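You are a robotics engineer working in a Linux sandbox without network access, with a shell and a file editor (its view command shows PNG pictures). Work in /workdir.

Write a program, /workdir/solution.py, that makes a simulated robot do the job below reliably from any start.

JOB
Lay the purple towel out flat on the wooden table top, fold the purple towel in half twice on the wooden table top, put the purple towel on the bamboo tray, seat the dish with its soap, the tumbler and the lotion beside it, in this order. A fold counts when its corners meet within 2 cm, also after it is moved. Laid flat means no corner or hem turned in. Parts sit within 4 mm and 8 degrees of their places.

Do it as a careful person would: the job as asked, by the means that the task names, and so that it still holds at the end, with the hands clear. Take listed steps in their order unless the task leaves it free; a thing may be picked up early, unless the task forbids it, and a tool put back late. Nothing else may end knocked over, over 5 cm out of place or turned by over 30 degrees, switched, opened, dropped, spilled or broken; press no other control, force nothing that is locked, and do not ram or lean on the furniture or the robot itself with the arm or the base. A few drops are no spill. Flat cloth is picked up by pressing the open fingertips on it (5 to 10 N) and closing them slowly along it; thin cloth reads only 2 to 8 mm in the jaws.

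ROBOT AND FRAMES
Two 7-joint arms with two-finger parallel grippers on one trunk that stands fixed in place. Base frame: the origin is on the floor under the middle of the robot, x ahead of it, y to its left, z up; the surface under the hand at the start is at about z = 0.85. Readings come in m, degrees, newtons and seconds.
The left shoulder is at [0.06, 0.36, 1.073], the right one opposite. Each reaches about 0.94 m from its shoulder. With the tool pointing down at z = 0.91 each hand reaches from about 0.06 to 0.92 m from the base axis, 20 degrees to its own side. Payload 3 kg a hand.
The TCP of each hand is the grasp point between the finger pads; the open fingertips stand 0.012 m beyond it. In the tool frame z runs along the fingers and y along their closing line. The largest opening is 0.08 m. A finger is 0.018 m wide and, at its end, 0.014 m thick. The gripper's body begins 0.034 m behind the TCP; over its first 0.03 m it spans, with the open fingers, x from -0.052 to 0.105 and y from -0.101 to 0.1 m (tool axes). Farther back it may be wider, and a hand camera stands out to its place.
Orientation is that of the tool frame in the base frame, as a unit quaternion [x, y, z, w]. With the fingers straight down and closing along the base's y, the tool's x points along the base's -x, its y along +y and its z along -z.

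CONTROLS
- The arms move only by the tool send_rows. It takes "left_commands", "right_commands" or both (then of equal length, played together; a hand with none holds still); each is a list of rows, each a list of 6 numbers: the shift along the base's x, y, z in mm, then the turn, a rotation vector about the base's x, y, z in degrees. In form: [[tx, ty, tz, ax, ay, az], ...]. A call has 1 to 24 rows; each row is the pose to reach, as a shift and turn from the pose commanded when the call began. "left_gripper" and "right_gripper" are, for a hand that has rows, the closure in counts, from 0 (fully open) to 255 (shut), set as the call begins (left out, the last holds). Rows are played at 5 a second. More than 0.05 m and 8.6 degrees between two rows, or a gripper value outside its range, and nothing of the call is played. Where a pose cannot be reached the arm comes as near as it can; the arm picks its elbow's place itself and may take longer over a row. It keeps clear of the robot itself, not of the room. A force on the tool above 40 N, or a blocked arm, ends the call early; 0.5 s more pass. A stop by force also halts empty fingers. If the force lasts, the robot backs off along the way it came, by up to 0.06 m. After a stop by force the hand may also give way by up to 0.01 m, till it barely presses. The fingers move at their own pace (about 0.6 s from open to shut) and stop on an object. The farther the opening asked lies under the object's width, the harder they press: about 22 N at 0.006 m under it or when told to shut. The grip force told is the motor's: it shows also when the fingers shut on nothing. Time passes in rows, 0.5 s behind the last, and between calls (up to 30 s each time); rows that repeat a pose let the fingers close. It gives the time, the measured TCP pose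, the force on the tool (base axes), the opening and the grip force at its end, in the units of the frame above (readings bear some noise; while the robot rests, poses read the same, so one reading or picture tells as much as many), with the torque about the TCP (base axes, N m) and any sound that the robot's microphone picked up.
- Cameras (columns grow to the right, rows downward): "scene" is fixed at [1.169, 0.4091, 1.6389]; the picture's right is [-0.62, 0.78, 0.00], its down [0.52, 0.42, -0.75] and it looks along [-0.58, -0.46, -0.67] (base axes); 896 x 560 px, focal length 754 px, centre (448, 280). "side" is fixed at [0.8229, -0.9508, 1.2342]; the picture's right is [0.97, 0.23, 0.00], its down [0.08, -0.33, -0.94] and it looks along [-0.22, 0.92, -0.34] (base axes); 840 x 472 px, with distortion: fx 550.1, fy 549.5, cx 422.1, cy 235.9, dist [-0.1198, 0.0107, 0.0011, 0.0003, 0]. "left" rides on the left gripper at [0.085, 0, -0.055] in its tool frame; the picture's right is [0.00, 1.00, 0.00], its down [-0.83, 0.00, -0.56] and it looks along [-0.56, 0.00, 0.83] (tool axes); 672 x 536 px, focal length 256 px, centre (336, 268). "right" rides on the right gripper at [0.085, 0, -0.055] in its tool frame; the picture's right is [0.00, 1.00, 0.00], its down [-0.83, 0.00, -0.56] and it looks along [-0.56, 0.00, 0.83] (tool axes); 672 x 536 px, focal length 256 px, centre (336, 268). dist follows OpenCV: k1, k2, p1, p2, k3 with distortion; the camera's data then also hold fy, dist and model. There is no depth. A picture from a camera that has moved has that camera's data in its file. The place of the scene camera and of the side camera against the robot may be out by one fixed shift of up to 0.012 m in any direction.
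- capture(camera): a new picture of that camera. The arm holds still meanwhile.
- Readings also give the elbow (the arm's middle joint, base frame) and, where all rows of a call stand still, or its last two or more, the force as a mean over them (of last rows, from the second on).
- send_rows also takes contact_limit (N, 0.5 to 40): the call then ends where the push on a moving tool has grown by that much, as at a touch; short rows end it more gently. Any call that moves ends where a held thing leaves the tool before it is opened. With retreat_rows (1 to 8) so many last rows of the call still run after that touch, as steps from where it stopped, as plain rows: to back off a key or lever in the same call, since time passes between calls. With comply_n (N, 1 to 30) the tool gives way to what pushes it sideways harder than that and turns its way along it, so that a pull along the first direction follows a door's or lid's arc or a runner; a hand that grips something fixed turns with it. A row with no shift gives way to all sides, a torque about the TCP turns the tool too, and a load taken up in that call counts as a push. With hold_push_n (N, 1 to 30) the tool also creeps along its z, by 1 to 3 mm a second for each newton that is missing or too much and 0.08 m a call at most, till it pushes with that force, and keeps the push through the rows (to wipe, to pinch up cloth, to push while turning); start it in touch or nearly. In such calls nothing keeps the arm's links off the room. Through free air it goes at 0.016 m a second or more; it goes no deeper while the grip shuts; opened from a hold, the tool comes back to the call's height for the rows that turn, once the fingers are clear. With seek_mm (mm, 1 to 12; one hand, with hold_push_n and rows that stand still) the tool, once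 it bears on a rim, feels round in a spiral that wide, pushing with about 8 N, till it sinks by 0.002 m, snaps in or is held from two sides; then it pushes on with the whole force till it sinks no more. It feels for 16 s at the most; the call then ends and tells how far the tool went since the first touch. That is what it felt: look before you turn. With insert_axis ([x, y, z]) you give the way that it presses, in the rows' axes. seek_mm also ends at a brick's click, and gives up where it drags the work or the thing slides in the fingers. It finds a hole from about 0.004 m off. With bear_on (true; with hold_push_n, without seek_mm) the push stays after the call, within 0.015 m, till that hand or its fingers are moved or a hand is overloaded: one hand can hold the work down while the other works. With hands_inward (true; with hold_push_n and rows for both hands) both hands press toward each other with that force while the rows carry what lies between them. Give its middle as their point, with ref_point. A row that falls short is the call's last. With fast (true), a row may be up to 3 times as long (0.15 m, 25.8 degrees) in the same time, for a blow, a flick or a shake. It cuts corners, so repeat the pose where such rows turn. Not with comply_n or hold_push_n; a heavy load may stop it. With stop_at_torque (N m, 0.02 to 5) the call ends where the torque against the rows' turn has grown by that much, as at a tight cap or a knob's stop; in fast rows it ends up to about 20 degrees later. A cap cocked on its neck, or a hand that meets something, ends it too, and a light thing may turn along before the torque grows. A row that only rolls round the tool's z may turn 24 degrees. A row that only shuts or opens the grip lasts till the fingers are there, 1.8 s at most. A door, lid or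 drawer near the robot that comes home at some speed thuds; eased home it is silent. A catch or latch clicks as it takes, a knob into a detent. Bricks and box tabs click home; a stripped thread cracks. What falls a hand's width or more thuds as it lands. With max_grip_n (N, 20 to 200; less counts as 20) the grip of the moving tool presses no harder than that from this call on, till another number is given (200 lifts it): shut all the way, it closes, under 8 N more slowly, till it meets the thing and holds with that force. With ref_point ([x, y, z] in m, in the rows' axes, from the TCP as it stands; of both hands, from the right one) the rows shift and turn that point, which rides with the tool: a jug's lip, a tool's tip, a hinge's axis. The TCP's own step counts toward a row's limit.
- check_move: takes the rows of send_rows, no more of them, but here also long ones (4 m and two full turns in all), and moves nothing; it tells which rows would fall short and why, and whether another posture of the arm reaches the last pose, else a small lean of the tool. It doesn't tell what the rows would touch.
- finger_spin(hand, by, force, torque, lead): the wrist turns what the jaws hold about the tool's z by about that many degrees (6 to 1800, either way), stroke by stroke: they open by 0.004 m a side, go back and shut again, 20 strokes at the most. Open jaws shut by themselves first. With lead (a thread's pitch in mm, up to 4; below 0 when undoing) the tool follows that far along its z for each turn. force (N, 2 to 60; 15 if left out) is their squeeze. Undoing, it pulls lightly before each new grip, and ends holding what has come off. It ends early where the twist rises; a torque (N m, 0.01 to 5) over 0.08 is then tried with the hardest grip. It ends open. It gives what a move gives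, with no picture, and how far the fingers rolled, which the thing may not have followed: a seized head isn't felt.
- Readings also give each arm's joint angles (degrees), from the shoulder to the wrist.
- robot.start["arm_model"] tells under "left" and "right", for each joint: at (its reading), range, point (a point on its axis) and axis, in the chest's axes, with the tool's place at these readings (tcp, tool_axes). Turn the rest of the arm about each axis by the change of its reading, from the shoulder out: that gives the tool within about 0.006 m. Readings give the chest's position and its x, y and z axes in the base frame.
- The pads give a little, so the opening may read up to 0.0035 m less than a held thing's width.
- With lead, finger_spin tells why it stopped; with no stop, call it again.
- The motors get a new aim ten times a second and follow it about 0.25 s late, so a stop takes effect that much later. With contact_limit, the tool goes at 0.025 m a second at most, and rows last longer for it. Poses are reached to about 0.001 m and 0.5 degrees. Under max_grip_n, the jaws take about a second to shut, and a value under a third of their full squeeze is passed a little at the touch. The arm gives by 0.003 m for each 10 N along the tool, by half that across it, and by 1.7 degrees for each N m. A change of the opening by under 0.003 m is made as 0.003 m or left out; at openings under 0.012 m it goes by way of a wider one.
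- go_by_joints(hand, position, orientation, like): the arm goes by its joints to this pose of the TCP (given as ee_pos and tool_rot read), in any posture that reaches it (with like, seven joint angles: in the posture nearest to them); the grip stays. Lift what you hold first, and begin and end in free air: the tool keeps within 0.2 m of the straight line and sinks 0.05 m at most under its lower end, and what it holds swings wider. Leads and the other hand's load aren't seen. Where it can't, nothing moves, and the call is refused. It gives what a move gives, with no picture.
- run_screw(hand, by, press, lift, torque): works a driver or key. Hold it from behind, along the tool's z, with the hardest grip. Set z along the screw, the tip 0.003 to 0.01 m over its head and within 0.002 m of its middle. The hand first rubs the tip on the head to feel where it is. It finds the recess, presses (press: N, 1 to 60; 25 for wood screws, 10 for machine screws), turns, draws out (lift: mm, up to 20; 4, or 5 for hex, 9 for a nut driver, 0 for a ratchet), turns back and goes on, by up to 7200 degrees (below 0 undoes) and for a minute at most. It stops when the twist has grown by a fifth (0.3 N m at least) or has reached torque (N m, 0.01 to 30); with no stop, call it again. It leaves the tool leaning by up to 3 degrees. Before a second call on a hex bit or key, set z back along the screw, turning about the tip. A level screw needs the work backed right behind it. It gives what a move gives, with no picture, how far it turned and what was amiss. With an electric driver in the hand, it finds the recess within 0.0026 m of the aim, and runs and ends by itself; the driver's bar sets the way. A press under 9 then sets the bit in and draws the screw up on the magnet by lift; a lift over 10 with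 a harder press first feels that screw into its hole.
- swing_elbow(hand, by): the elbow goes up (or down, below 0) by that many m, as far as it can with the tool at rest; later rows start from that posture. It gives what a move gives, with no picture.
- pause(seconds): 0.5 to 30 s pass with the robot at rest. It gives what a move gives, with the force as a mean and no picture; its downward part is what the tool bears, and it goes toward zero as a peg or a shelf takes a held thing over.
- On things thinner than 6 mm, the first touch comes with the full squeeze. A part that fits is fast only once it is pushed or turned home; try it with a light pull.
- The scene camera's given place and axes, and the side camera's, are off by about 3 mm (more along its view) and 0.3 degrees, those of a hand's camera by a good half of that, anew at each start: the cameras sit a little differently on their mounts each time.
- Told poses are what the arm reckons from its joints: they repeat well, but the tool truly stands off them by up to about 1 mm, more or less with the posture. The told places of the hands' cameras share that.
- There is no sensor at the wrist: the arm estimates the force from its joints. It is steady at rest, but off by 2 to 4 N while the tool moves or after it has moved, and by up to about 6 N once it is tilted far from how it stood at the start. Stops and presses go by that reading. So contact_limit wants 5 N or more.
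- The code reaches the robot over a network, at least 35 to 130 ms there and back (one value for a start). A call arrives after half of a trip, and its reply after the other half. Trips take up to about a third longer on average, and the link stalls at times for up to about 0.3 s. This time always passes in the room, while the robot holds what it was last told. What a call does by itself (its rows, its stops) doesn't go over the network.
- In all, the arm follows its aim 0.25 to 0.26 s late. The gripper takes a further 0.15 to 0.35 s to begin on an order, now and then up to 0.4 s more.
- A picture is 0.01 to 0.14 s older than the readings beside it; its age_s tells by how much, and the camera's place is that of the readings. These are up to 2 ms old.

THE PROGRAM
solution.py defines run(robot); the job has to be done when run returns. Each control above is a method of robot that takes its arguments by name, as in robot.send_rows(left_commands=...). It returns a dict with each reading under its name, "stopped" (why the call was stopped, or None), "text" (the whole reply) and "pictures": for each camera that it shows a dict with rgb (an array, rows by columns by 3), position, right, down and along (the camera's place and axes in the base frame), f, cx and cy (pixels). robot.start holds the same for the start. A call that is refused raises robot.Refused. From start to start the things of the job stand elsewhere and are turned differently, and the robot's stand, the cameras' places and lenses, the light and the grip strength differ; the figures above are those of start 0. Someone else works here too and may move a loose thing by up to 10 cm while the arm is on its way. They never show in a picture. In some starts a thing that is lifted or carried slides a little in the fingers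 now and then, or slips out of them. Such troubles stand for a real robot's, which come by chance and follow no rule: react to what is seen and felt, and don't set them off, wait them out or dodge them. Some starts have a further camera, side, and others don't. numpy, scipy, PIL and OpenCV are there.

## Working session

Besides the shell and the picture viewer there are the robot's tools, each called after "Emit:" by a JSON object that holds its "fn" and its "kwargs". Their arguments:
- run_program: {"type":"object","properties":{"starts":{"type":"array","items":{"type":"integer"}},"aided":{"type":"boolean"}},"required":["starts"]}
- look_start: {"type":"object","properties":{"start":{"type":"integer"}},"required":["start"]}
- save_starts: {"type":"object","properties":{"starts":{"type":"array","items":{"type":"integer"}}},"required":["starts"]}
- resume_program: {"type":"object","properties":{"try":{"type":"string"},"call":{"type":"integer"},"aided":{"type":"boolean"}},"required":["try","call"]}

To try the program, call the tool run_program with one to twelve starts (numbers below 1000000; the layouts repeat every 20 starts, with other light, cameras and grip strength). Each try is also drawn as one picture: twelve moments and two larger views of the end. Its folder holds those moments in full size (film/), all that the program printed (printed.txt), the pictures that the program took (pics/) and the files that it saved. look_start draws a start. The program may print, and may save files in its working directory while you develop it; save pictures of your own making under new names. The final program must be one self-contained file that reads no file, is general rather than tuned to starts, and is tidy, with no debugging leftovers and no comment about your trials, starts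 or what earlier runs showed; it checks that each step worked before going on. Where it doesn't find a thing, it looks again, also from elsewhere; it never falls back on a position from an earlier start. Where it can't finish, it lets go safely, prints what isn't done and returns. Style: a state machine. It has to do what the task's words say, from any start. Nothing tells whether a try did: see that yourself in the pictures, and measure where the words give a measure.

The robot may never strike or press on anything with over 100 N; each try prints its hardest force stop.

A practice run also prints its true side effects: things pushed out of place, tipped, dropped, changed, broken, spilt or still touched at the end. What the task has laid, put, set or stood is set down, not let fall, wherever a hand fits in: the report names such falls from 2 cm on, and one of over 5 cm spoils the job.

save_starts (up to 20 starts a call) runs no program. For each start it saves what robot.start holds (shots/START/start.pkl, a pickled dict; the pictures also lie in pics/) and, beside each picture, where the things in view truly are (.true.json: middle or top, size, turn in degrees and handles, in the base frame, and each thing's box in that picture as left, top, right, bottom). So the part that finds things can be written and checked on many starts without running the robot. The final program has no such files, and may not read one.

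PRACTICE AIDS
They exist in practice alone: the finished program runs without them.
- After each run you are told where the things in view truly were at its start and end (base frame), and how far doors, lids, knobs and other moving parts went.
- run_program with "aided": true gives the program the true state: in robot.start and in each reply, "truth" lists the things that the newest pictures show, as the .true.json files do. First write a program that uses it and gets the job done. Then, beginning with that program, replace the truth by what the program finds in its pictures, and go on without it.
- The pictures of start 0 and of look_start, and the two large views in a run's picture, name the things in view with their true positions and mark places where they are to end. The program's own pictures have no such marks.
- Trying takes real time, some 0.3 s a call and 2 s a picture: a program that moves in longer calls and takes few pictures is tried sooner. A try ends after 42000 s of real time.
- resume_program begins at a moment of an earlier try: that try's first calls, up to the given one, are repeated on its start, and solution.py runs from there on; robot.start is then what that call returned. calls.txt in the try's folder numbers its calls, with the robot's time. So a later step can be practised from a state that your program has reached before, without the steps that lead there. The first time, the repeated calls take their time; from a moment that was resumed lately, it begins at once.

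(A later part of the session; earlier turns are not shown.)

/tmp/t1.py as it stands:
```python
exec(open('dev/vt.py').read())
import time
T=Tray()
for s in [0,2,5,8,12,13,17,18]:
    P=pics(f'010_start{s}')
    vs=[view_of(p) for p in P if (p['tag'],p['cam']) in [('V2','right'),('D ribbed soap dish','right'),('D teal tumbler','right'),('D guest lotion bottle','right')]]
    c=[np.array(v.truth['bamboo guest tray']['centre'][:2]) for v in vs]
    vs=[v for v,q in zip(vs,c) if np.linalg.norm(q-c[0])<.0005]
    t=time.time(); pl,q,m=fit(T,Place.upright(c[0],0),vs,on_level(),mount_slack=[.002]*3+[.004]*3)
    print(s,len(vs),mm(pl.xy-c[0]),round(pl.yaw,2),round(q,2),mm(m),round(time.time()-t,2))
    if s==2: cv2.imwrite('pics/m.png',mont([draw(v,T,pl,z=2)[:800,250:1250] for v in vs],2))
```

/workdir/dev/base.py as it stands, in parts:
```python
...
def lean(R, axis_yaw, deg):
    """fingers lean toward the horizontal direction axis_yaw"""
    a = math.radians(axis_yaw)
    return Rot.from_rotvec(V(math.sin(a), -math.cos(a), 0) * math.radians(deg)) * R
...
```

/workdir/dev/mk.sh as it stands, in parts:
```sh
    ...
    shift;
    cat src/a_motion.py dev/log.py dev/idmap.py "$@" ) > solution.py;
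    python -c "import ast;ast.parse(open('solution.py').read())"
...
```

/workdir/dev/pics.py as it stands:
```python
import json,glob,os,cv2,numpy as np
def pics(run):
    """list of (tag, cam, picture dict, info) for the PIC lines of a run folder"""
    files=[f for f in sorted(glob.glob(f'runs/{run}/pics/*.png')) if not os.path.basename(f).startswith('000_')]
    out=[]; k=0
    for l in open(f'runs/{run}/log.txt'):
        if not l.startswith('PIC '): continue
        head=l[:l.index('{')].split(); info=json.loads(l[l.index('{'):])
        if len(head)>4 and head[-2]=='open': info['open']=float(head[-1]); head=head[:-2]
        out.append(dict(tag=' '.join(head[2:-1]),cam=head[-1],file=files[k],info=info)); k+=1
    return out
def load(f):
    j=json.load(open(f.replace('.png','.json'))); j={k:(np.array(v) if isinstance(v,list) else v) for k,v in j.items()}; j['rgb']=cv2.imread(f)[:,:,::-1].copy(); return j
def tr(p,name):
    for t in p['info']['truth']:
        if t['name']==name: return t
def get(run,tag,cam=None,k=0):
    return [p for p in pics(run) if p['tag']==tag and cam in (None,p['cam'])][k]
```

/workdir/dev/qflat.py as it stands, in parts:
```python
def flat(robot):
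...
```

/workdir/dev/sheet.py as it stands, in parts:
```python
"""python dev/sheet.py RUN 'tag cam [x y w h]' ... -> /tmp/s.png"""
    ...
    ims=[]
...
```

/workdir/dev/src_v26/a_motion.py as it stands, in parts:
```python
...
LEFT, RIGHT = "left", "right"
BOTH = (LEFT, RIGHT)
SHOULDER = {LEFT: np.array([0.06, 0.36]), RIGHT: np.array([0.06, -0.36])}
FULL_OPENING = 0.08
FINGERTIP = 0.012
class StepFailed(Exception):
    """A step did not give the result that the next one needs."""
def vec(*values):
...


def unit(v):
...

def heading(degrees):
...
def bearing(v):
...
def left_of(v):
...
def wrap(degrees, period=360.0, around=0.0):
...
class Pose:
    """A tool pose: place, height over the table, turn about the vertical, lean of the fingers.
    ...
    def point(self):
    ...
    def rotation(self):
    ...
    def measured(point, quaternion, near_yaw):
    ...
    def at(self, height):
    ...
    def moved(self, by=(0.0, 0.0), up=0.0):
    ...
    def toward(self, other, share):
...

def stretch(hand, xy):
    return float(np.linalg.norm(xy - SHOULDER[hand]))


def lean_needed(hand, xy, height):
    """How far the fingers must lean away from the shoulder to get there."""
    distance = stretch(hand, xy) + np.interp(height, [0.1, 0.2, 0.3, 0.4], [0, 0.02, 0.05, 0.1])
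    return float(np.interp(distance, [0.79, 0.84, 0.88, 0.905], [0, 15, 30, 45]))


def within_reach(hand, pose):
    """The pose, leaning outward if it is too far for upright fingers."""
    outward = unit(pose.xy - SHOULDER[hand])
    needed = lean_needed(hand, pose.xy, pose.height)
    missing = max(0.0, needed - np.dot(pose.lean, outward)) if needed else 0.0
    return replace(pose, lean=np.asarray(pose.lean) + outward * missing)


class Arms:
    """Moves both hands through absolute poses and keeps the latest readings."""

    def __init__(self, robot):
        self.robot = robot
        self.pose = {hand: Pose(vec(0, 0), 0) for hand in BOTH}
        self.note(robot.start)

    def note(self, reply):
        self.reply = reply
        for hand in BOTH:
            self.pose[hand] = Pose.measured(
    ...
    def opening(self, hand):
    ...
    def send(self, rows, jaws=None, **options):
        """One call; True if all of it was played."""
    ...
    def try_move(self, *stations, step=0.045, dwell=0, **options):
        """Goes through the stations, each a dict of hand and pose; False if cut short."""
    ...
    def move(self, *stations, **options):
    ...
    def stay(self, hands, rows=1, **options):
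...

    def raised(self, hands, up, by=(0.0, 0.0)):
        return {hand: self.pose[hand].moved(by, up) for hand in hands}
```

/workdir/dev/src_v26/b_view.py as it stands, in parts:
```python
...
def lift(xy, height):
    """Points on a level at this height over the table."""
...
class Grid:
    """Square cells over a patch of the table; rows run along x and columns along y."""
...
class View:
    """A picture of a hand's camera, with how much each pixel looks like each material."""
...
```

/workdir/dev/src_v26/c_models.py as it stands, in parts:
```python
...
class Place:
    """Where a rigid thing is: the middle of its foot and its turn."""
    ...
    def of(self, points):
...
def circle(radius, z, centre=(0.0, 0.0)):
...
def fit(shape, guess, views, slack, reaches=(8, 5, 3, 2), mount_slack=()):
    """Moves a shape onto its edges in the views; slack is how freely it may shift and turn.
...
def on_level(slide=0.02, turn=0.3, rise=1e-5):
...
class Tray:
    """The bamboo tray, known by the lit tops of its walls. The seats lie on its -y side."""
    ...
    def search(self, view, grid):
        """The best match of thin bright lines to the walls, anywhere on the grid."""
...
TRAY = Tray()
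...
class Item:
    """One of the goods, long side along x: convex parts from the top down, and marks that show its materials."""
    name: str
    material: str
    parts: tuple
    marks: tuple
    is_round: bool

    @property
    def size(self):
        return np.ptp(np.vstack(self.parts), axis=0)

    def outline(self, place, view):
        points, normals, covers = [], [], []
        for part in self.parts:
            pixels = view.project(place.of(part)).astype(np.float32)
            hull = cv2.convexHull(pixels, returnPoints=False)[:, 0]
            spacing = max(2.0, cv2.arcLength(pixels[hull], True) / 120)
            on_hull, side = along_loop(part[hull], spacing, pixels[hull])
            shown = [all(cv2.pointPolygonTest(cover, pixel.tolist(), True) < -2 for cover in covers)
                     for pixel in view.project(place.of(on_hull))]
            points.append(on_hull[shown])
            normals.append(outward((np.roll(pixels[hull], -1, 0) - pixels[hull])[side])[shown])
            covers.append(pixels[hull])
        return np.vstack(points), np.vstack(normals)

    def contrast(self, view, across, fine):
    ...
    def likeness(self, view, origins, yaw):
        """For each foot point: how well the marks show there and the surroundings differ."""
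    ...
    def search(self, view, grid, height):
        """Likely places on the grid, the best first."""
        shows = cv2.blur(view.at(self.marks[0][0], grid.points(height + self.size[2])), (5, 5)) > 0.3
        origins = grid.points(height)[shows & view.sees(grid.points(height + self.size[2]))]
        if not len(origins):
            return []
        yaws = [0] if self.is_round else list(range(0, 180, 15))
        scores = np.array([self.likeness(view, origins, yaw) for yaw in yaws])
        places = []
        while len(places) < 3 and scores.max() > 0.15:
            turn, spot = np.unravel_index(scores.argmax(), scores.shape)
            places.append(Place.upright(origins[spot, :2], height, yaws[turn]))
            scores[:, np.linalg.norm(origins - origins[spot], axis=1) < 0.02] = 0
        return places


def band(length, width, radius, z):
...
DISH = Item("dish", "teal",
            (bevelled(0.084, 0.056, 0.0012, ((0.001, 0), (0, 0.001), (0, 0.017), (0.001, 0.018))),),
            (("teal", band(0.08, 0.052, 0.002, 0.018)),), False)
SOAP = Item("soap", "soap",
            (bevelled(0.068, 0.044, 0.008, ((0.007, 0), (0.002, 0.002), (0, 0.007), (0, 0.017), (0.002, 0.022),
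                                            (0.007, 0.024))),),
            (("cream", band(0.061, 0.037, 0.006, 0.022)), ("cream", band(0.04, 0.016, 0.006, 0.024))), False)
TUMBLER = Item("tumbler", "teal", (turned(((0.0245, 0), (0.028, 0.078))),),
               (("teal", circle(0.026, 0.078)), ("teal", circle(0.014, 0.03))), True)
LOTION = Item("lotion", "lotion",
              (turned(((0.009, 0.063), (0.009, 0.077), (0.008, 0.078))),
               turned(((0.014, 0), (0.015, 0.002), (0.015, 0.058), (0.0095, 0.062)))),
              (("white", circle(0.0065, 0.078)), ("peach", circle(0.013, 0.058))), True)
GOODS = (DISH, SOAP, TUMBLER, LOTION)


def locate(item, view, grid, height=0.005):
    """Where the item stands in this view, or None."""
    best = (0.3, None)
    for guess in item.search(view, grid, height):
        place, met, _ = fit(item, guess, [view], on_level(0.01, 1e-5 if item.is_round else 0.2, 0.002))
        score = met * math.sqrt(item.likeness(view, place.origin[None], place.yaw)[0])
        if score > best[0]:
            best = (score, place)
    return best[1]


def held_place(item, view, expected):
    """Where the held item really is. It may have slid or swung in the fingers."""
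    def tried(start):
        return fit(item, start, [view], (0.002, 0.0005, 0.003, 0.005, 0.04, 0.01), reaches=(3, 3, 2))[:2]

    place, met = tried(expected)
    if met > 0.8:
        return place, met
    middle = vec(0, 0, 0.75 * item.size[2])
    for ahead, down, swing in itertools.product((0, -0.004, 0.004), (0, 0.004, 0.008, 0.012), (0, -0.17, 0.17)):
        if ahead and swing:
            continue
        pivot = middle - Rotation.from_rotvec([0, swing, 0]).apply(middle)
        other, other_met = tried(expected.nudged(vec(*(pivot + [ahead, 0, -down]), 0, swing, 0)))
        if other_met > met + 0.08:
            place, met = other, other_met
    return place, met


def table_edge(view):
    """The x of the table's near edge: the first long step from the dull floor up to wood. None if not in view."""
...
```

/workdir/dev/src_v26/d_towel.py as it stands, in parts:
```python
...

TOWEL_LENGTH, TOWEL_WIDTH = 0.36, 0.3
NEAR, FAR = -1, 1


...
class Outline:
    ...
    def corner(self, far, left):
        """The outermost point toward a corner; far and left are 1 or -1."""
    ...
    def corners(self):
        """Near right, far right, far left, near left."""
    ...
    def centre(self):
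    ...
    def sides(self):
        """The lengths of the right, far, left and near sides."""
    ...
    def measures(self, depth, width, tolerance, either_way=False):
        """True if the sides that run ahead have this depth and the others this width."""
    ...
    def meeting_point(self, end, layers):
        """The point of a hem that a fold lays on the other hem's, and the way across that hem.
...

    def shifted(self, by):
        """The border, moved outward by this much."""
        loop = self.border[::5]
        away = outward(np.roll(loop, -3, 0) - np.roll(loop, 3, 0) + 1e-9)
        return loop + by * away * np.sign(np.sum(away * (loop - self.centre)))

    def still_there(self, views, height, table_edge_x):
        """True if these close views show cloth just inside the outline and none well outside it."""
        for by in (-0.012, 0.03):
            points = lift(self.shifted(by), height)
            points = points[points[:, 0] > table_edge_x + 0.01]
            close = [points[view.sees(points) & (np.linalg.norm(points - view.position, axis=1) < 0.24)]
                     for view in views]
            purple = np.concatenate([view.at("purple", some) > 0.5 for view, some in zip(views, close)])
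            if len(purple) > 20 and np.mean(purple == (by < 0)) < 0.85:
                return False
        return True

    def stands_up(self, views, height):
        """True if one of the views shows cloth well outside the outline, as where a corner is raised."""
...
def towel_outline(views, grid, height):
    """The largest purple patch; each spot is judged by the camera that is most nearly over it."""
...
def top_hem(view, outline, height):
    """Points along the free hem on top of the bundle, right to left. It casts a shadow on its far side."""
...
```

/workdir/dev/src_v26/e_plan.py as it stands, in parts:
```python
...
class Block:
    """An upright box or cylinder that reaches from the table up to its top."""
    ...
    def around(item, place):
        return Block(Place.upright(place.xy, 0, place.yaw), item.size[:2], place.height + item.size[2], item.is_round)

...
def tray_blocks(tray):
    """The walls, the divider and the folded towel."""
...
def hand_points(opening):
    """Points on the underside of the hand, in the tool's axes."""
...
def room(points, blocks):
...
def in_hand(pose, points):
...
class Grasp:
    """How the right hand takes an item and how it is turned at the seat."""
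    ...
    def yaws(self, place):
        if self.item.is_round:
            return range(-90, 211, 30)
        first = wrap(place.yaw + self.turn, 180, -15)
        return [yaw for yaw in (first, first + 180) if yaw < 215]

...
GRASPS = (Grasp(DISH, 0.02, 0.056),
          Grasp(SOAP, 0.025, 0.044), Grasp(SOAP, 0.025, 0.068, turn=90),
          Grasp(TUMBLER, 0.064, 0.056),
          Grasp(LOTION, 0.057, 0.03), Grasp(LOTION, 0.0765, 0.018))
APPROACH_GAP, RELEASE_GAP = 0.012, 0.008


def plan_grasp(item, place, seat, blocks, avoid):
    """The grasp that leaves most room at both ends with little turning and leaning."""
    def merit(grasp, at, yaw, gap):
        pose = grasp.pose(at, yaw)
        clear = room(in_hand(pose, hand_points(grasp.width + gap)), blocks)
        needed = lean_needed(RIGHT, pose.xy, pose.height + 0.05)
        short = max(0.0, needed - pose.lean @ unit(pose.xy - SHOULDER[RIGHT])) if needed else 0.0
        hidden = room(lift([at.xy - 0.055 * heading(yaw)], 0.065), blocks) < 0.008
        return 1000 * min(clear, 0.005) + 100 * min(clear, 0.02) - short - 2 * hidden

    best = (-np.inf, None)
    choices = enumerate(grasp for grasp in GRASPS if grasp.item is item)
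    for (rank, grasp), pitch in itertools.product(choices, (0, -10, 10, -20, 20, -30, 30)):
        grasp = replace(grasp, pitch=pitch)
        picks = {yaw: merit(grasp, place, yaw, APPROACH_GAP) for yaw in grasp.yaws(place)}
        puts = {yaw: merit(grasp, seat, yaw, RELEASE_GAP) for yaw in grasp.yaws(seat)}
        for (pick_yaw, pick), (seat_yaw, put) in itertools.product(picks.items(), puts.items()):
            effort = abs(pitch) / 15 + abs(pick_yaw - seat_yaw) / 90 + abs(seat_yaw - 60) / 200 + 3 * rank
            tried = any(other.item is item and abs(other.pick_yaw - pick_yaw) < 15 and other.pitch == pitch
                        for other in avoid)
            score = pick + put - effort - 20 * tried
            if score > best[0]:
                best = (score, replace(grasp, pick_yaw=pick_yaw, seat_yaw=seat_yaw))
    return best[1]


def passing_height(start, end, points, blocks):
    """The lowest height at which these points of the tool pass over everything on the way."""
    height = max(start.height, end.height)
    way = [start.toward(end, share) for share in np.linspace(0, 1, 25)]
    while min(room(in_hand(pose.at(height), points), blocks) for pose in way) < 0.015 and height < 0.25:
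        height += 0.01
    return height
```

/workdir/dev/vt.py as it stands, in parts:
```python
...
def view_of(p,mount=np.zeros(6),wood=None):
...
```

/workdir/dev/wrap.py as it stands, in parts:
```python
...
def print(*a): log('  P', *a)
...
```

```bash
cd /workdir; grep -v '^PIC' runs/028_start104/log.txt | cut -c1-260; python dev/sheet.py 028_start104 'under side' 'scooped side' 'hang side' 'over scene 200 100 500 375' 'down side' 'down scene 200 100 500 375'
```

```text
S survey ok t133-142 c0 [204, 4, 16] rel [[-11, 1, 6], [-2, -7, -10], [-4, -1, -6]] d01 13 d32 7 max 20 xy 12 top 37 open 0.28 sides [143, 177, 140, 189]
S start t145 c0 [204, 4, 16] rel [[-11, 1, 6], [-2, -7, -10], [-4, -1, -6]] d01 13 d32 7 max 20 xy 12 top 37 open 0.28 sides [142, 195, 135, 187] 79.8 [19, 27, 15, 93, -8, 60, -54]
   hem [-27, 83]
S slid t158 c0 [121, 6, 16] rel [[-11, 1, 6], [-2, -8, -10], [-4, -2, -6]] d01 13 d32 7 max 20 xy 13 top 37 open 0.27 sides [153, 190, 138, 183] 79.8 [35, 19, 10, 104, -4, 58, 2]
S under t163 c0 [121, 6, 16] rel [[-11, 1, 6], [-2, -8, -10], [-4, -2, -6]] d01 13 d32 7 max 20 xy 13 top 41 open 0.27 sides [153, 190, 138, 183] 79.8 [54, 22, -5, 122, -84, 31, 34]
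S scooped t166 c0 [110, 8, 16] rel [[-13, 2, 6], [0, -9, -10], [-2, -3, -5]] d01 14 d32 8 max 23 xy 17 top 43 open 0.26 sides [153, 190, 138, 183] 9.6 [56, 23, -4, 124, -88, 32, 40]
S hang t169 c0 [92, 7, 57] rel [[12, 0, 19], [-36, 6, -18], [-14, 8, -14]] d01 22 d32 22 max 61 xy 48 top 207 open 0.11 sides [153, 190, 138, 183] 9.0 [29, 22, 15, 96, -10, 59, -42]
S over t173 c0 [208, -262, 63] rel [[7, -16, 13], [3, 29, -18], [9, 24, -14]] d01 22 d32 9 max 55 xy 45 top 209 open 0.11 sides [153, 190, 138, 183] 8.7 [14, 32, -8, 79, 4, 69, 6]
S down t177 c0 [206, -214, 22] rel [[6, 7, 5], [1, 2, -11], [8, 0, -6]] d01 10 d32 9 max 17 xy 9 top 81 open 0.23 sides [153, 190, 138, 183] 8.7 [32, 58, -12, 55, -12, 79, 28]
   !! t182  ['right hand out of reach, approached as far as the arm can: row 2 (row 2: the arm is stretched; short by 0.019 m and 0.0 degrees)']
```

View /tmp/s.png

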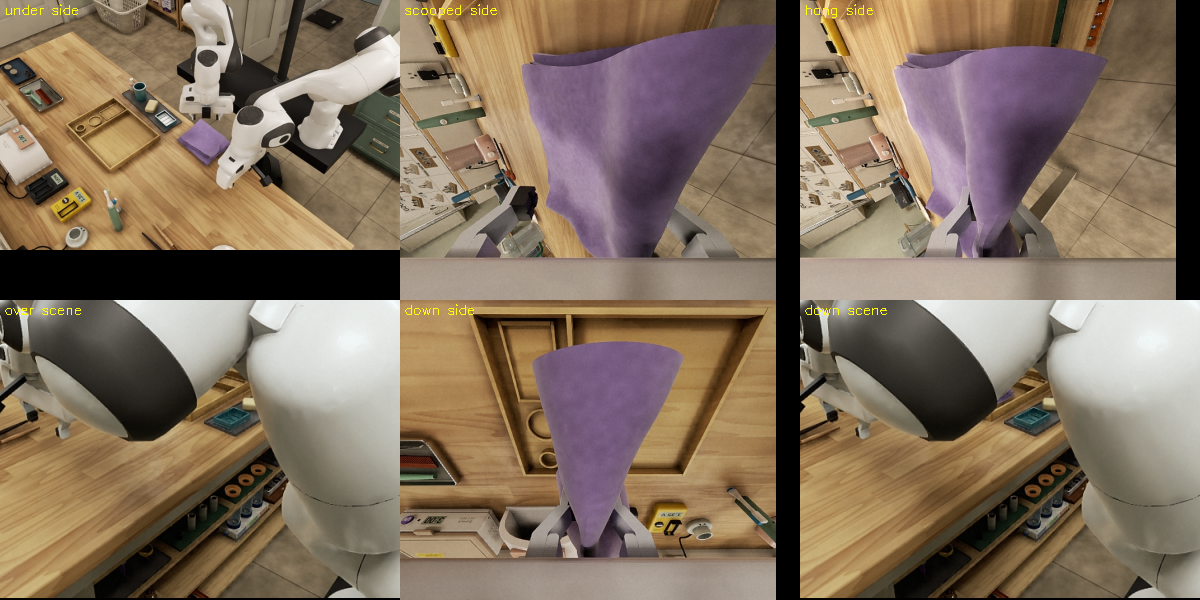

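```bash
cd /workdir; ls runs/028_start104/film | tail -5; ls runs/028_start104/pics/*.png | head -8; python - <<'E'
import cv2,glob
im=cv2.imread('runs/028_start104/film.png'); print(im.shape)
h=im.shape[0]; c=im[int(h*.58):]; c=cv2.resize(c,None,fx=1300/c.shape[1],fy=1300/c.shape[1],interpolation=cv2.INTER_AREA); cv2.imwrite('/tmp/s.png',c)
E
```

```text
07_123s.png
08_146s.png
09_158s.png
10_169s.png
11_182s.png
runs/028_start104/pics/104_right.png
runs/028_start104/pics/106_right.png
runs/028_start104/pics/107_left.png
runs/028_start104/pics/110_right.png
runs/028_start104/pics/112_right.png
runs/028_start104/pics/114_left.png
runs/028_start104/pics/115_right.png
runs/028_start104/pics/117_scene.png
(1000, 1280, 3)
```

View /tmp/s.png

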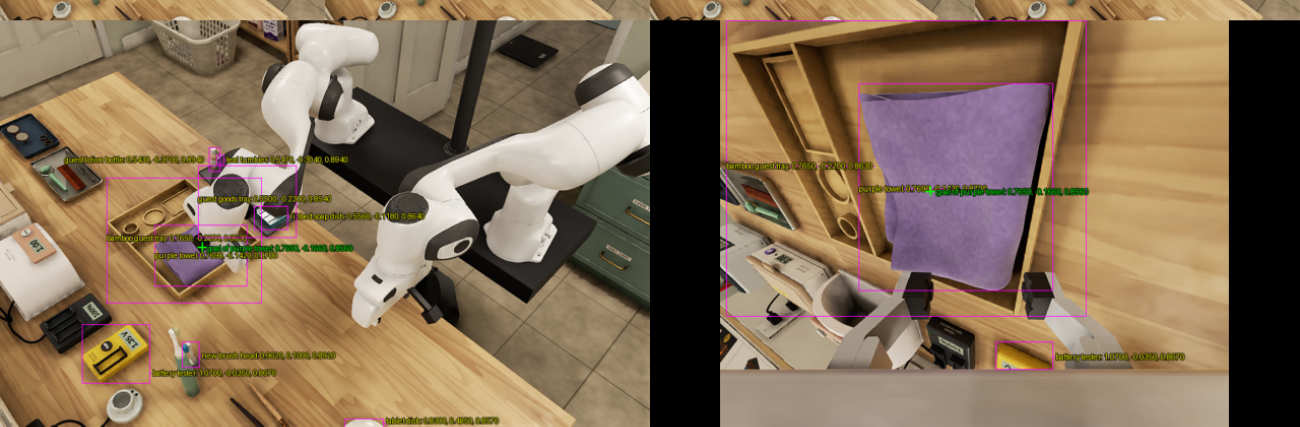

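```bash
cd /workdir; cat dev/vt.py; cat > dev/t_hem.py <<'E'
import sys; sys.path.insert(0,'dev')
from vt import *
import glob
def side_y(o,end,left,lo=.012,hi=.07):
    c=o.corner(end,left); back=(c-o.border)@(end*o.ahead); out=(o.border-c)@(left*left_of(o.ahead))
    part=o.border[(back>lo)&(back<hi)&(out>-.04)]
    return np.polyval(np.polyfit(part[:,0],part[:,1],1),c[0])
for d in sorted(glob.glob('runs/026_start*')):
    run=d.split('/')[1]; P=pics(run)
    edge=tr(P[0],'wooden table top')['centre'][0]-.41 if 'centre' in tr(P[0],'wooden table top') else tr(P[0],'wooden table top')['top'][0]-.41
    wood={}
    for p in P[:4]:
        if p['cam'] not in wood: wood[p['cam']]=view_of(p,np.zeros(6),None).wood
    for tag in ('turn_strip','fold_twice'):
        Q=[p for p in P if p['tag']==tag]
        if len(Q)<2: continue
        pairs=[Q[-2:]] if tag=='turn_strip' else [Q[-4:-2]]
        for pr in pairs:
            if len(pr)<2 or pr[0]['cam']==pr[1]['cam']: continue
            V=[view_of(p,np.array(p['info']['mount']),wood[p['cam']]) for p in pr]
            t=[tr(p,'purple towel') for p in pr if tr(p,'purple towel')]
            if not t: continue
            c=np.array(t[0]['own_corners']); y=np.mean([p['info']['tcp'][1] for p in pr])
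            if tag=='turn_strip':
                o=towel_outline(V,Grid(vec(edge-.06,y-.25),vec(edge+.4,y+.25),.001),.01); end=-1; cs=c[np.argsort(c[:,0])[:2]]
            else:
                o=towel_outline(V,Grid(vec(edge+.11,y-.22),vec(edge+.4,y+.22),.001),.01); end=1; cs=c[np.argsort(c[:,2])[:2]]
            if o: print(run[-3:],tag,'true y',np.round((cs[:,1]-cs[:,1].mean())*1e3),'z',np.round((cs[:,2]-.85)*1e3),'corner %.0f side %.0f side2 %.0f'%tuple(1e3*(v-cs[:,1].mean()) for v in (o.corner(end,-1)[1],side_y(o,end,-1),side_y(o,end,-1,.025,.09))),'skew %.1f'%bearing(o.ahead))
E
python dev/t_hem.py
```

```text
import sys,json,glob,pickle; sys.path.insert(0,'/workdir/dev')
from pics import *; from mont import mont
for _f in sorted(glob.glob('/workdir/src/[a-f]_*.py')): exec(compile(open(_f).read(),_f,'exec'))
def view_of(p,mount=np.zeros(6),wood=None):
    i=p['info']; pic=load(p['file']); v=View(pic,Pose.measured(i['tcp'],i['q'],0),i.get('open',0.08),mount,wood); v.rgb=pic['rgb']; v.truth={t['name']:t for t in i['truth']}; v.hand=Pose.measured(i['tcp'],i['q'],0); return v
def start_view(s,h):
    st=pickle.load(open(f'/workdir/shots/{s}/start.pkl','rb')); v=View(st['pictures'][h],Pose.measured(st[h+'_ee_pos'],st[h+'_tool_rot'],0),0.08,np.zeros(6),None); v.rgb=st['pictures'][h]['rgb']; v.truth={}
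    for f in glob.glob(f'/workdir/shots/{s}/pics/*.true.json'):
        j=json.load(open(f))
        for t in (j if isinstance(j,list) else j.get('things',[])): v.truth[t['name']]=t
    return v
SHOTS=sorted(int(d.split('/')[-1]) for d in glob.glob('/workdir/shots/*'))
def mm(v): return np.round(np.array(v)*1000,1).tolist()
def draw(v,shape,place,col=(0,0,255),z=1,im=None):
    if im is None: im=cv2.resize(v.rgb[:,:,::-1],None,fx=z,fy=z,interpolation=cv2.INTER_CUBIC)
    P,_=shape.outline(place,v)
    for q in v.project(place.of(P)): cv2.circle(im,(int((q[0]*z-.5)*16),int((q[1]*z-.5)*16)),12,col,-1,cv2.LINE_AA,4)
    return im
NAME={DISH:'ribbed soap dish',SOAP:'guest soap',TUMBLER:'teal tumbler',LOTION:'guest lotion bottle'}
def true_place(v,it):
    t=v.truth.get(NAME[it]); return t and Place.upright(t['centre'][:2],t['centre'][2]-.85-it.size[2]/2,t['yaw']+90)
MOUNT={0:[-1.1,0.2,3.3,1.1,0.7,-1.0],2:[0.9,2.0,-2.9,-1.8,4.1,0.5],5:[-0.1,0.3,-1.3,-1.3,-2.4,-1.6],8:[-1.5,0.1,1.2,-3.8,3.3,-0.8],12:[-0.8,0.5,-2.9,-1.1,-2.5,-0.5],13:[-0.2,0.6,3.9,-2.3,-0.9,1.1],17:[-1.4,-1.0,-0.3,1.1,-2.8,2.1],18:[0.5,0.8,-2.3,-2.3,0.9,0.8]}
100 turn_strip true y [-1.  1.] z [ 4. 10.] corner -4 side -3 side2 1 skew 1.9
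100 fold_twice true y [-3.  3.] z [ 9. 12.] corner -3 side -3 side2 -2 skew 0.0
101 turn_strip true y [ 1. -1.] z [1. 7.] corner -2 side -2 side2 2 skew -0.2
101 fold_twice true y [-3.  2.] z [ 8. 12.] corner -3 side -3 side2 -3 skew 0.0
102 turn_strip true y [-1.  1.] z [ 6. 11.] corner -5 side -5 side2 -2 skew 2.7
102 fold_twice true y [-5.  5.] z [ 7. 17.] corner -7 side -6 side2 -6 skew 0.0
103 turn_strip true y [ 2. -1.] z [ 4. -2.] corner -5 side -4 side2 0 skew -0.2
103 fold_twice true y [-2.  2.] z [ 8. 13.] corner -3 side -6 side2 -26 skew 0.0
104 turn_strip true y [ 0. -0.] z [0. 8.] corner -3 side -1 side2 1 skew 0.4
104 fold_twice true y [-2.  2.] z [ 9. 13.] corner -2 side -2 side2 -21 skew 0.0
105 turn_strip true y [ 1. -1.] z [-3.  4.] corner -3 side -2 side2 1 skew -1.1
105 fold_twice true y [-2.  2.] z [ 8. 13.] corner -2 side -3 side2 -24 skew 0.0
107 turn_strip true y [ 2. -1.] z [-4.  5.] corner -2 side -1 side2 6 skew -0.3
107 fold_twice true y [-2.  2.] z [ 8. 13.] corner -1 side -2 side2 -20 skew 0.0
113 turn_strip true y [0. 0.] z [2. 8.] corner -2 side -2 side2 1 skew -0.4
113 fold_twice true y [ 3. -3.] z [ 7. 13.] corner 1 side 0 side2 -20 skew 0.0
117 turn_strip true y [-6.  6.] z [-7.  1.] corner -13 side -10 side2 -5 skew 5.1
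117 fold_twice true y [ 3. -3.] z [ 4. 15.] corner 1 side -2 side2 -21 skew 0.0
```

```bash
cd /workdir
python - <<'E'
import re
p='src/a_motion.py'; s=open(p).read()
old=s[s.index("def stretch(hand, xy):"):s.index("class Arms:")]
new='''def stretch(hand, xy):
    return float(np.linalg.norm(xy - SHOULDER[hand][:2]))


def spare_reach(hand, pose):
    """How much farther from the shoulder the wrist could be."""
    fingers = pose.rotation.apply([0, 0, 1])
    flange = pose.point - HAND_LENGTH * fingers - SHOULDER[hand]
    along = flange @ fingers
    return ARM_LENGTH - math.hypot(along, np.linalg.norm(flange - along * fingers) - WRIST_OFFSET)


def within_reach(hand, pose):
    """The pose, leaning outward as far as it must to be reached."""
    outward = unit(pose.xy - SHOULDER[hand][:2])
    while spare_reach(hand, pose) < 0 and np.dot(pose.lean, outward) < 45:
        pose = replace(pose, lean=pose.lean + outward)
    return pose


def reachable(poses):
    return {hand: within_reach(hand, pose) for hand, pose in poses.items()}


def at_height(poses, height):
    return reachable({hand: pose.at(height) for hand, pose in poses.items()})


'''
s=s.replace(old,new)
s=s.replace('''SHOULDER = {LEFT: np.array([0.06, 0.36]), RIGHT: np.array([0.06, -0.36])}
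''','''SHOULDER = {LEFT: np.array([0.06, 0.36, 1.073]), RIGHT: np.array([0.06, -0.36, 1.073])}
ARM_LENGTH, WRIST_OFFSET, HAND_LENGTH = 0.704, 0.088, 0.207
EASY_POSTURE = [0, 0, 0, 120, 0, 70, 0]
''')
s=s.replace('''    def raised(self, hands, up, by=(0.0, 0.0)):
        return {hand: self.pose[hand].moved(by, up) for hand in hands}
''','''    def raised(self, hands, up, by=(0.0, 0.0)):
        return reachable({hand: self.pose[hand].moved(by, up) for hand in hands})

    def is_twisted(self, hand):
        return np.abs(np.subtract(self.reply[hand + "_joint angles"], EASY_POSTURE))[[1, 2, 4]].max() > 80

    def untwist(self, hand, pose):
        """Goes to the pose by the joints, into an easy posture."""
        self.pose[hand] = pose
        self.note(self.robot.go_by_joints(hand=hand, position=pose.point.tolist(),
                                          orientation=pose.rotation.as_quat().tolist(), like=EASY_POSTURE))
''')
open(p,'w').write(s)

p='src/e_plan.py'; s=open(p).read()
s=s.replace("return range(-90, 211, 30)","return range(-60, 151, 30)").replace("if yaw < 215]","if yaw < 160]")
s=s.replace('''        needed = lean_needed(RIGHT, pose.xy, pose.height + 0.05)
        short = max(0.0, needed - pose.lean @ unit(pose.xy - SHOULDER[RIGHT])) if needed else 0.0
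''','''        short = 300 * max(0.0, -spare_reach(RIGHT, pose.moved(up=0.04)))
''')
s=s.replace("room(in_hand(pose.at(height), points), blocks) for pose in way)","room(in_hand(within_reach(RIGHT, pose.at(height)), points), blocks) for pose in way)")
open(p,'w').write(s)
E
cat > /tmp/r.py <<'E'
exec(open('src/a_motion.py').read())
for h in (.02,.1,.2,.3,.4):
    print(h,[ (d,round(float(np.linalg.norm(within_reach(RIGHT,Pose(vec(.06+d,-.36),h)).lean)))) for d in (.7,.75,.78,.8,.82,.84,.86,.88,.9,.91)])
E
python /tmp/r.py; grep -n "lean_needed\|SHOULDER" src/*.py
```

```text
0.02 [(0.7, 0), (0.75, 0), (0.78, 0), (0.8, 3), (0.82, 9), (0.84, 15), (0.86, 22), (0.88, 30), (0.9, 43), (0.91, 45)]
0.1 [(0.7, 0), (0.75, 0), (0.78, 0), (0.8, 4), (0.82, 9), (0.84, 15), (0.86, 22), (0.88, 29), (0.9, 38), (0.91, 44)]
0.2 [(0.7, 0), (0.75, 0), (0.78, 4), (0.8, 9), (0.82, 14), (0.84, 20), (0.86, 26), (0.88, 32), (0.9, 40), (0.91, 45)]
0.3 [(0.7, 0), (0.75, 5), (0.78, 12), (0.8, 17), (0.82, 22), (0.84, 27), (0.86, 33), (0.88, 40), (0.9, 45), (0.91, 45)]
0.4 [(0.7, 5), (0.75, 16), (0.78, 23), (0.8, 28), (0.82, 33), (0.84, 38), (0.86, 45), (0.88, 45), (0.9, 45), (0.91, 45)]
src/a_motion.py:14:SHOULDER = {LEFT: np.array([0.06, 0.36, 1.073]), RIGHT: np.array([0.06, -0.36, 1.073])}
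src/a_motion.py:103:    return float(np.linalg.norm(xy - SHOULDER[hand][:2]))
src/a_motion.py:109:    flange = pose.point - HAND_LENGTH * fingers - SHOULDER[hand]
src/a_motion.py:116:    outward = unit(pose.xy - SHOULDER[hand][:2])
```

```bash
cd /workdir; cat > src/f_job.py <<'E'


# ---------------------------------------------------------------- the job

SIDE = {LEFT: 1, RIGHT: -1}
AHEAD = vec(1, 0)
LAYER = 0.005
EMPTY_JAWS, ONE_PINCHED_LAYER = 0.0015, 0.0054
OVERHANG, PACKET_OVERHANG = 0.024, 0.03
NO_TOE, TOE_IN, TOE_LEFT_OUT = {LEFT: 0, RIGHT: 0}, {LEFT: 8, RIGHT: 8}, {LEFT: -30, RIGHT: 8}
STEPS = ("lay the towel flat", "fold it once", "fold it twice", "put it on the tray",
         *("seat the " + item.name for item in GOODS))


def abreast(places, height, ahead=AHEAD, lean=0, toe_in=NO_TOE):
    """The hands side by side, cameras outward, jaws closing along the way ahead."""
    return reachable({hand: Pose(xy, height, bearing(ahead) - 90 * SIDE[hand],
                                 lean * ahead - SIDE[hand] * toe_in[hand] * left_of(ahead))
                      for hand, xy in places.items()})


def pair(x, y, half_gap):
    return {hand: vec(x, y + side * half_gap) for hand, side in SIDE.items()}


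def scooping(places, height, toe_in, opening=FULL_OPENING, lean=45):
    """The leaning poses in which the tips of the lower fingers are at these places."""
    poses = abreast(places, height, AHEAD, lean, toe_in)
    tips = {hand: pose.rotation.apply([0, -SIDE[hand] * opening / 2, FINGERTIP]) for hand, pose in poses.items()}
    return {hand: pose.moved(-tips[hand][:2], -tips[hand][2]) for hand, pose in poses.items()}


class Job:
    """Each state is a method that checks its own result and returns the next state."""
    TRIES = 5

    def __init__(self, robot):
        self.robot = robot
        self.arms = Arms(robot)
        self.mount = {hand: np.zeros(6) for hand in BOTH}
        self.wood = dict.fromkeys(BOTH)
        self.todo = STEPS
        self.edge = self.tray = self.towel = self.hem = None
        self.smoothed = False
        self.places = {}
        self.overview = self.grasp = self.held = None
        self.failed_grasps = []

    def run(self, state):
        visits = Counter()
        while state:
            visits[state, self.todo] += 1
            if visits[state, self.todo] > self.TRIES * (2 if state in (self.size_up, self.check_flat) else 1):
                break
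            try:
                state = state()
            except (StepFailed, self.robot.Refused) as trouble:
                print(f"{state.__name__}: {trouble}")
                self.let_go()
                if state not in (self.survey, self.review):
                    state = self.size_up if "put it on the tray" in self.todo else self.find_item
        self.let_go()
        print("Not done: " + ", ".join(self.todo) if self.todo else "Done.")

    def done(self, step):
        """This step holds now; those after it are still to do."""
        self.todo = STEPS[STEPS.index(step) + 1:]

    def let_go(self):
        """Sets down whatever is held, opens the jaws and lifts both hands clear."""
        arms = self.arms
        try:
            holding = [hand for hand in BOTH if arms.reply[hand + "_grasp_force"] > 5 and arms.opening(hand) > 0.0015]
            if holding:
                lower = {hand: replace(arms.pose[hand], xy=np.maximum(arms.pose[hand].xy, [self.edge + 0.1, -1]))
                         for hand in holding}
                arms.try_move(lower)
                arms.try_move(at_height(lower, 0.025), contact_limit=6)
                arms.stay(holding, 2, jaws=max(arms.opening(hand) for hand in holding) + 0.012)
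            clear = reachable({hand: Pose(pose.xy, max(pose.height, 0.18), pose.yaw)
                               for hand, pose in arms.pose.items()})
            arms.try_move({hand: arms.pose[hand].moved(up=0.03) for hand in BOTH}, clear)
            arms.stay(BOTH, jaws=FULL_OPENING)
            for hand in BOTH:
                if arms.is_twisted(hand):
                    arms.untwist(hand, within_reach(hand, Pose(clear[hand].xy, 0.25, -45 * SIDE[hand])))
        except self.robot.Refused as trouble:
            print(f"could not clear the hands: {trouble}")

    def look(self, hand):
        picture = self.robot.capture(camera=hand)["pictures"][hand]
        view = View(picture, self.arms.pose[hand], self.arms.opening(hand), self.mount[hand], self.wood[hand])
        self.wood[hand] = view.wood
        return view

    # ------------------------------------------------------------ finding the way about

    def survey(self):
        """Finds the tray and the table's edge, and with them how the right camera sits on its hand."""
        for x, y in ((0.5, -0.27), (0.6, -0.2), (0.44, -0.4)):
            self.arms.move({RIGHT: Pose(vec(x, y), 0.32), LEFT: Pose(vec(x, y + 0.58), 0.32)}, jaws=FULL_OPENING)
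            views = [self.look(RIGHT)]
            self.edge = table_edge(views[0])
            if self.find_tray(views[0]) and self.edge:
                break
        else:
            raise StepFailed("the tray or the table's edge is not in view")
        self.towel = towel_outline([self.look(LEFT)], self.table_grid(0.003), 0.015)
        for pose in (Pose(vec(self.edge + 0.1, self.tray.xy[1]), 0.22), Pose(self.tray.xy - [0.06, 0.03], 0.17, 90)):
            self.arms.move(reachable({RIGHT: pose}))
            views.append(self.look(RIGHT))
        self.tray, met, mount = fit(TRAY, self.tray, views, on_level(), (6, 4, 3, 2), [0.002] * 3 + [0.003] * 3)
        if met < 0.6:
            raise StepFailed("the views of the tray disagree")
        self.mount[RIGHT] = mount
        self.edge = table_edge(views[1]) or self.edge
        return self.bring_towel

    def table_grid(self, cell):
        return Grid(vec(self.edge - 0.06, -0.6), vec(self.edge + 0.5, 0.8), cell)

    def find_tray(self, view):
        """Follows the tray from where it was, or searches for it; True if it was seen."""
        def guesses():
            if self.tray:
                yield self.tray
            yield TRAY.search(view, Grid(vec(0.3, -0.75), vec(1.1, 0.25), 0.002))

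        for guess in guesses():
            place, met, _ = fit(TRAY, guess, [view], on_level(), (5, 3, 2))
            if met > 0.45:
                self.tray = place
                return True
        return False

    @property
    def lane(self):
        """The y along which the towel is spread: beside the tray and within reach of both hands."""
        return float(np.clip(0.0, self.tray.xy[1] + 0.35, self.tray.xy[1] + 0.38))

    @property
    def near_lane(self):
        """The y along which the folded towel lies."""
        return self.tray.xy[1] + 0.305

    def see_towel(self, poses, height):
        """The towel's outline from these poses; from higher up if it isn't wholly in view."""
        for up in (0.0, 0.08, 0.16):
            self.arms.move(reachable({hand: pose.moved(up=up) for hand, pose in poses.items()}), jaws=FULL_OPENING)
            views = [self.look(hand) for hand in poses]
            rough = towel_outline(views, self.table_grid(0.003), height)
            if rough:
                close = Grid(rough.centre - 0.28, rough.centre + 0.28, 0.001)
                self.towel = towel_outline(views, close, height) or rough
                if self.towel.whole:
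                    return views
        raise StepFailed("the towel is not wholly in view")

    def see_from_both_sides(self, x, y, layers):
        return self.see_towel(abreast(pair(self.edge + x, y, 0.09), 0.2 - 0.015 * layers), layers * LAYER)

    # ------------------------------------------------------------ handling cloth

    def hover(self, poses, jaws, height):
        """Brings the hands over these poses and makes sure that the towel is still where it was."""
        self.arms.move(reachable({hand: pose.moved(up=0.075) for hand, pose in poses.items()}), jaws=jaws)
        if not self.towel.still_there([self.look(hand) for hand in poses], height, self.edge):
            raise StepFailed("the towel has been moved")

    def touch_down(self, poses, jaws, force):
        """Presses the fingertips on the cloth, whose top the poses give."""
        self.arms.move({hand: pose.moved(up=FINGERTIP + 0.02) for hand, pose in poses.items()},
                       {hand: pose.moved(up=FINGERTIP) for hand, pose in poses.items()}, jaws=jaws)
        self.arms.stay(poses, 4, hold_push_n=force)

    def pinch(self, poses, jaws, force):
        self.touch_down(poses, jaws, force)
        self.arms.stay(poses, 3, hold_push_n=force, jaws=0)
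        self.arms.try_move(self.arms.raised(poses, 0.004), jaws=0)

    def unpinch(self, hands, jaws):
        """Opens the jaws while they press on the cloth, which draws the pinch flat."""
        self.arms.stay(hands, 3, hold_push_n=4)
        self.arms.stay(hands, 3, hold_push_n=4, jaws=jaws)

    def pinch_top_layer(self, poses, jaws):
        """Pinches with both hands till each holds one layer. A layer under it is shed by gripping higher."""
        arms = self.arms
        self.pinch(poses, jaws, 5)
        for attempt in range(1, 7):
            empty = [hand for hand in BOTH if arms.opening(hand) < EMPTY_JAWS]
            thick = [hand for hand in BOTH if arms.opening(hand) > ONE_PINCHED_LAYER]
            if empty:
                self.pinch({hand: poses[hand] for hand in empty}, jaws + 0.002 * attempt, 6)
            elif thick:
                arms.stay(thick, jaws=0.026)
                arms.move(arms.raised(thick, 0.004))
                arms.stay(thick, jaws=0)
            else:
                return
        raise StepFailed("the hem's corners could not be pinched alone")

    def slide(self, starts, way, jaws):
        """Moves the cloth over the table under the fingertips."""
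        arms = self.arms
        self.touch_down(starts, jaws, 5)
        level = [reachable({hand: pose.at(arms.pose[hand].height) for hand, pose in station.items()})
                 for station in way]
        arms.try_move(*level, step=0.016, hold_push_n=5)
        arms.move(arms.raised(starts, 0.05))

    def overhang(self, layers):
        """How far the near hem stands out over the table's edge. A single layer droops there, so its far hem tells."""
        near, far = self.towel.hem(NEAR), self.towel.hem(FAR)
        seen = {hand: self.edge - near[hand][0] for hand in BOTH}
        return {hand: max(out, self.edge + TOWEL_LENGTH - 0.003 - far[hand][0]) if layers == 1 and out > 0.002 else out
                for hand, out in seen.items()}

    def draw_to(self, overhang, layers):
        """Slides the towel by its leading corners till its near hem stands out that far."""
        shifts = {hand: vec(now - overhang, 0) for hand, now in self.overhang(layers).items()}
        if shifts[LEFT][0] + shifts[RIGHT][0] > 0.012:
            spots = {hand: vec(min(x - 0.05, farthest_x(hand, y) - shifts[hand][0]), y)
                     for hand, (x, y) in self.towel.hem(FAR).items()}
        else:
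            spots = {hand: vec(max(x + 0.06, self.edge + 0.05, self.edge + 0.03 - shifts[hand][0]), y)
                     for hand, (x, y) in self.towel.hem(NEAR).items()}
        starts = abreast(spots, layers * LAYER, toe_in=TOE_IN)
        self.hover(starts, 0.03, layers * LAYER)
        self.slide(starts, [{hand: pose.moved(shifts[hand]) for hand, pose in starts.items()}], 0.03)

    def scoop(self, hem, toe_in, layers):
        """Grips what stands out over the table's edge by its faces; the lower fingers come up from below."""
        arms = self.arms
        before = {hand: vec(min(x, self.edge - 0.02) - 0.016, y) for hand, (x, y) in hem.items()}
        under = {hand: vec(self.edge - 0.005, y) for hand, (_, y) in hem.items()}
        above = scooping(before, 0.035, toe_in, lean=22)
        wide, shut = scooping(under, 0.004, toe_in), scooping(under, 0.004, toe_in, 0.008 + 0.0015 * layers)
        arms.move(above, scooping(before, -0.03, toe_in), jaws=FULL_OPENING)
        arms.move(scooping(under, -0.03, toe_in), wide, step=0.012)
        arms.send({hand: [wide[hand].toward(shut[hand], share) for share in (0.1, 0.4, 0.7, 1, 1, 1)]
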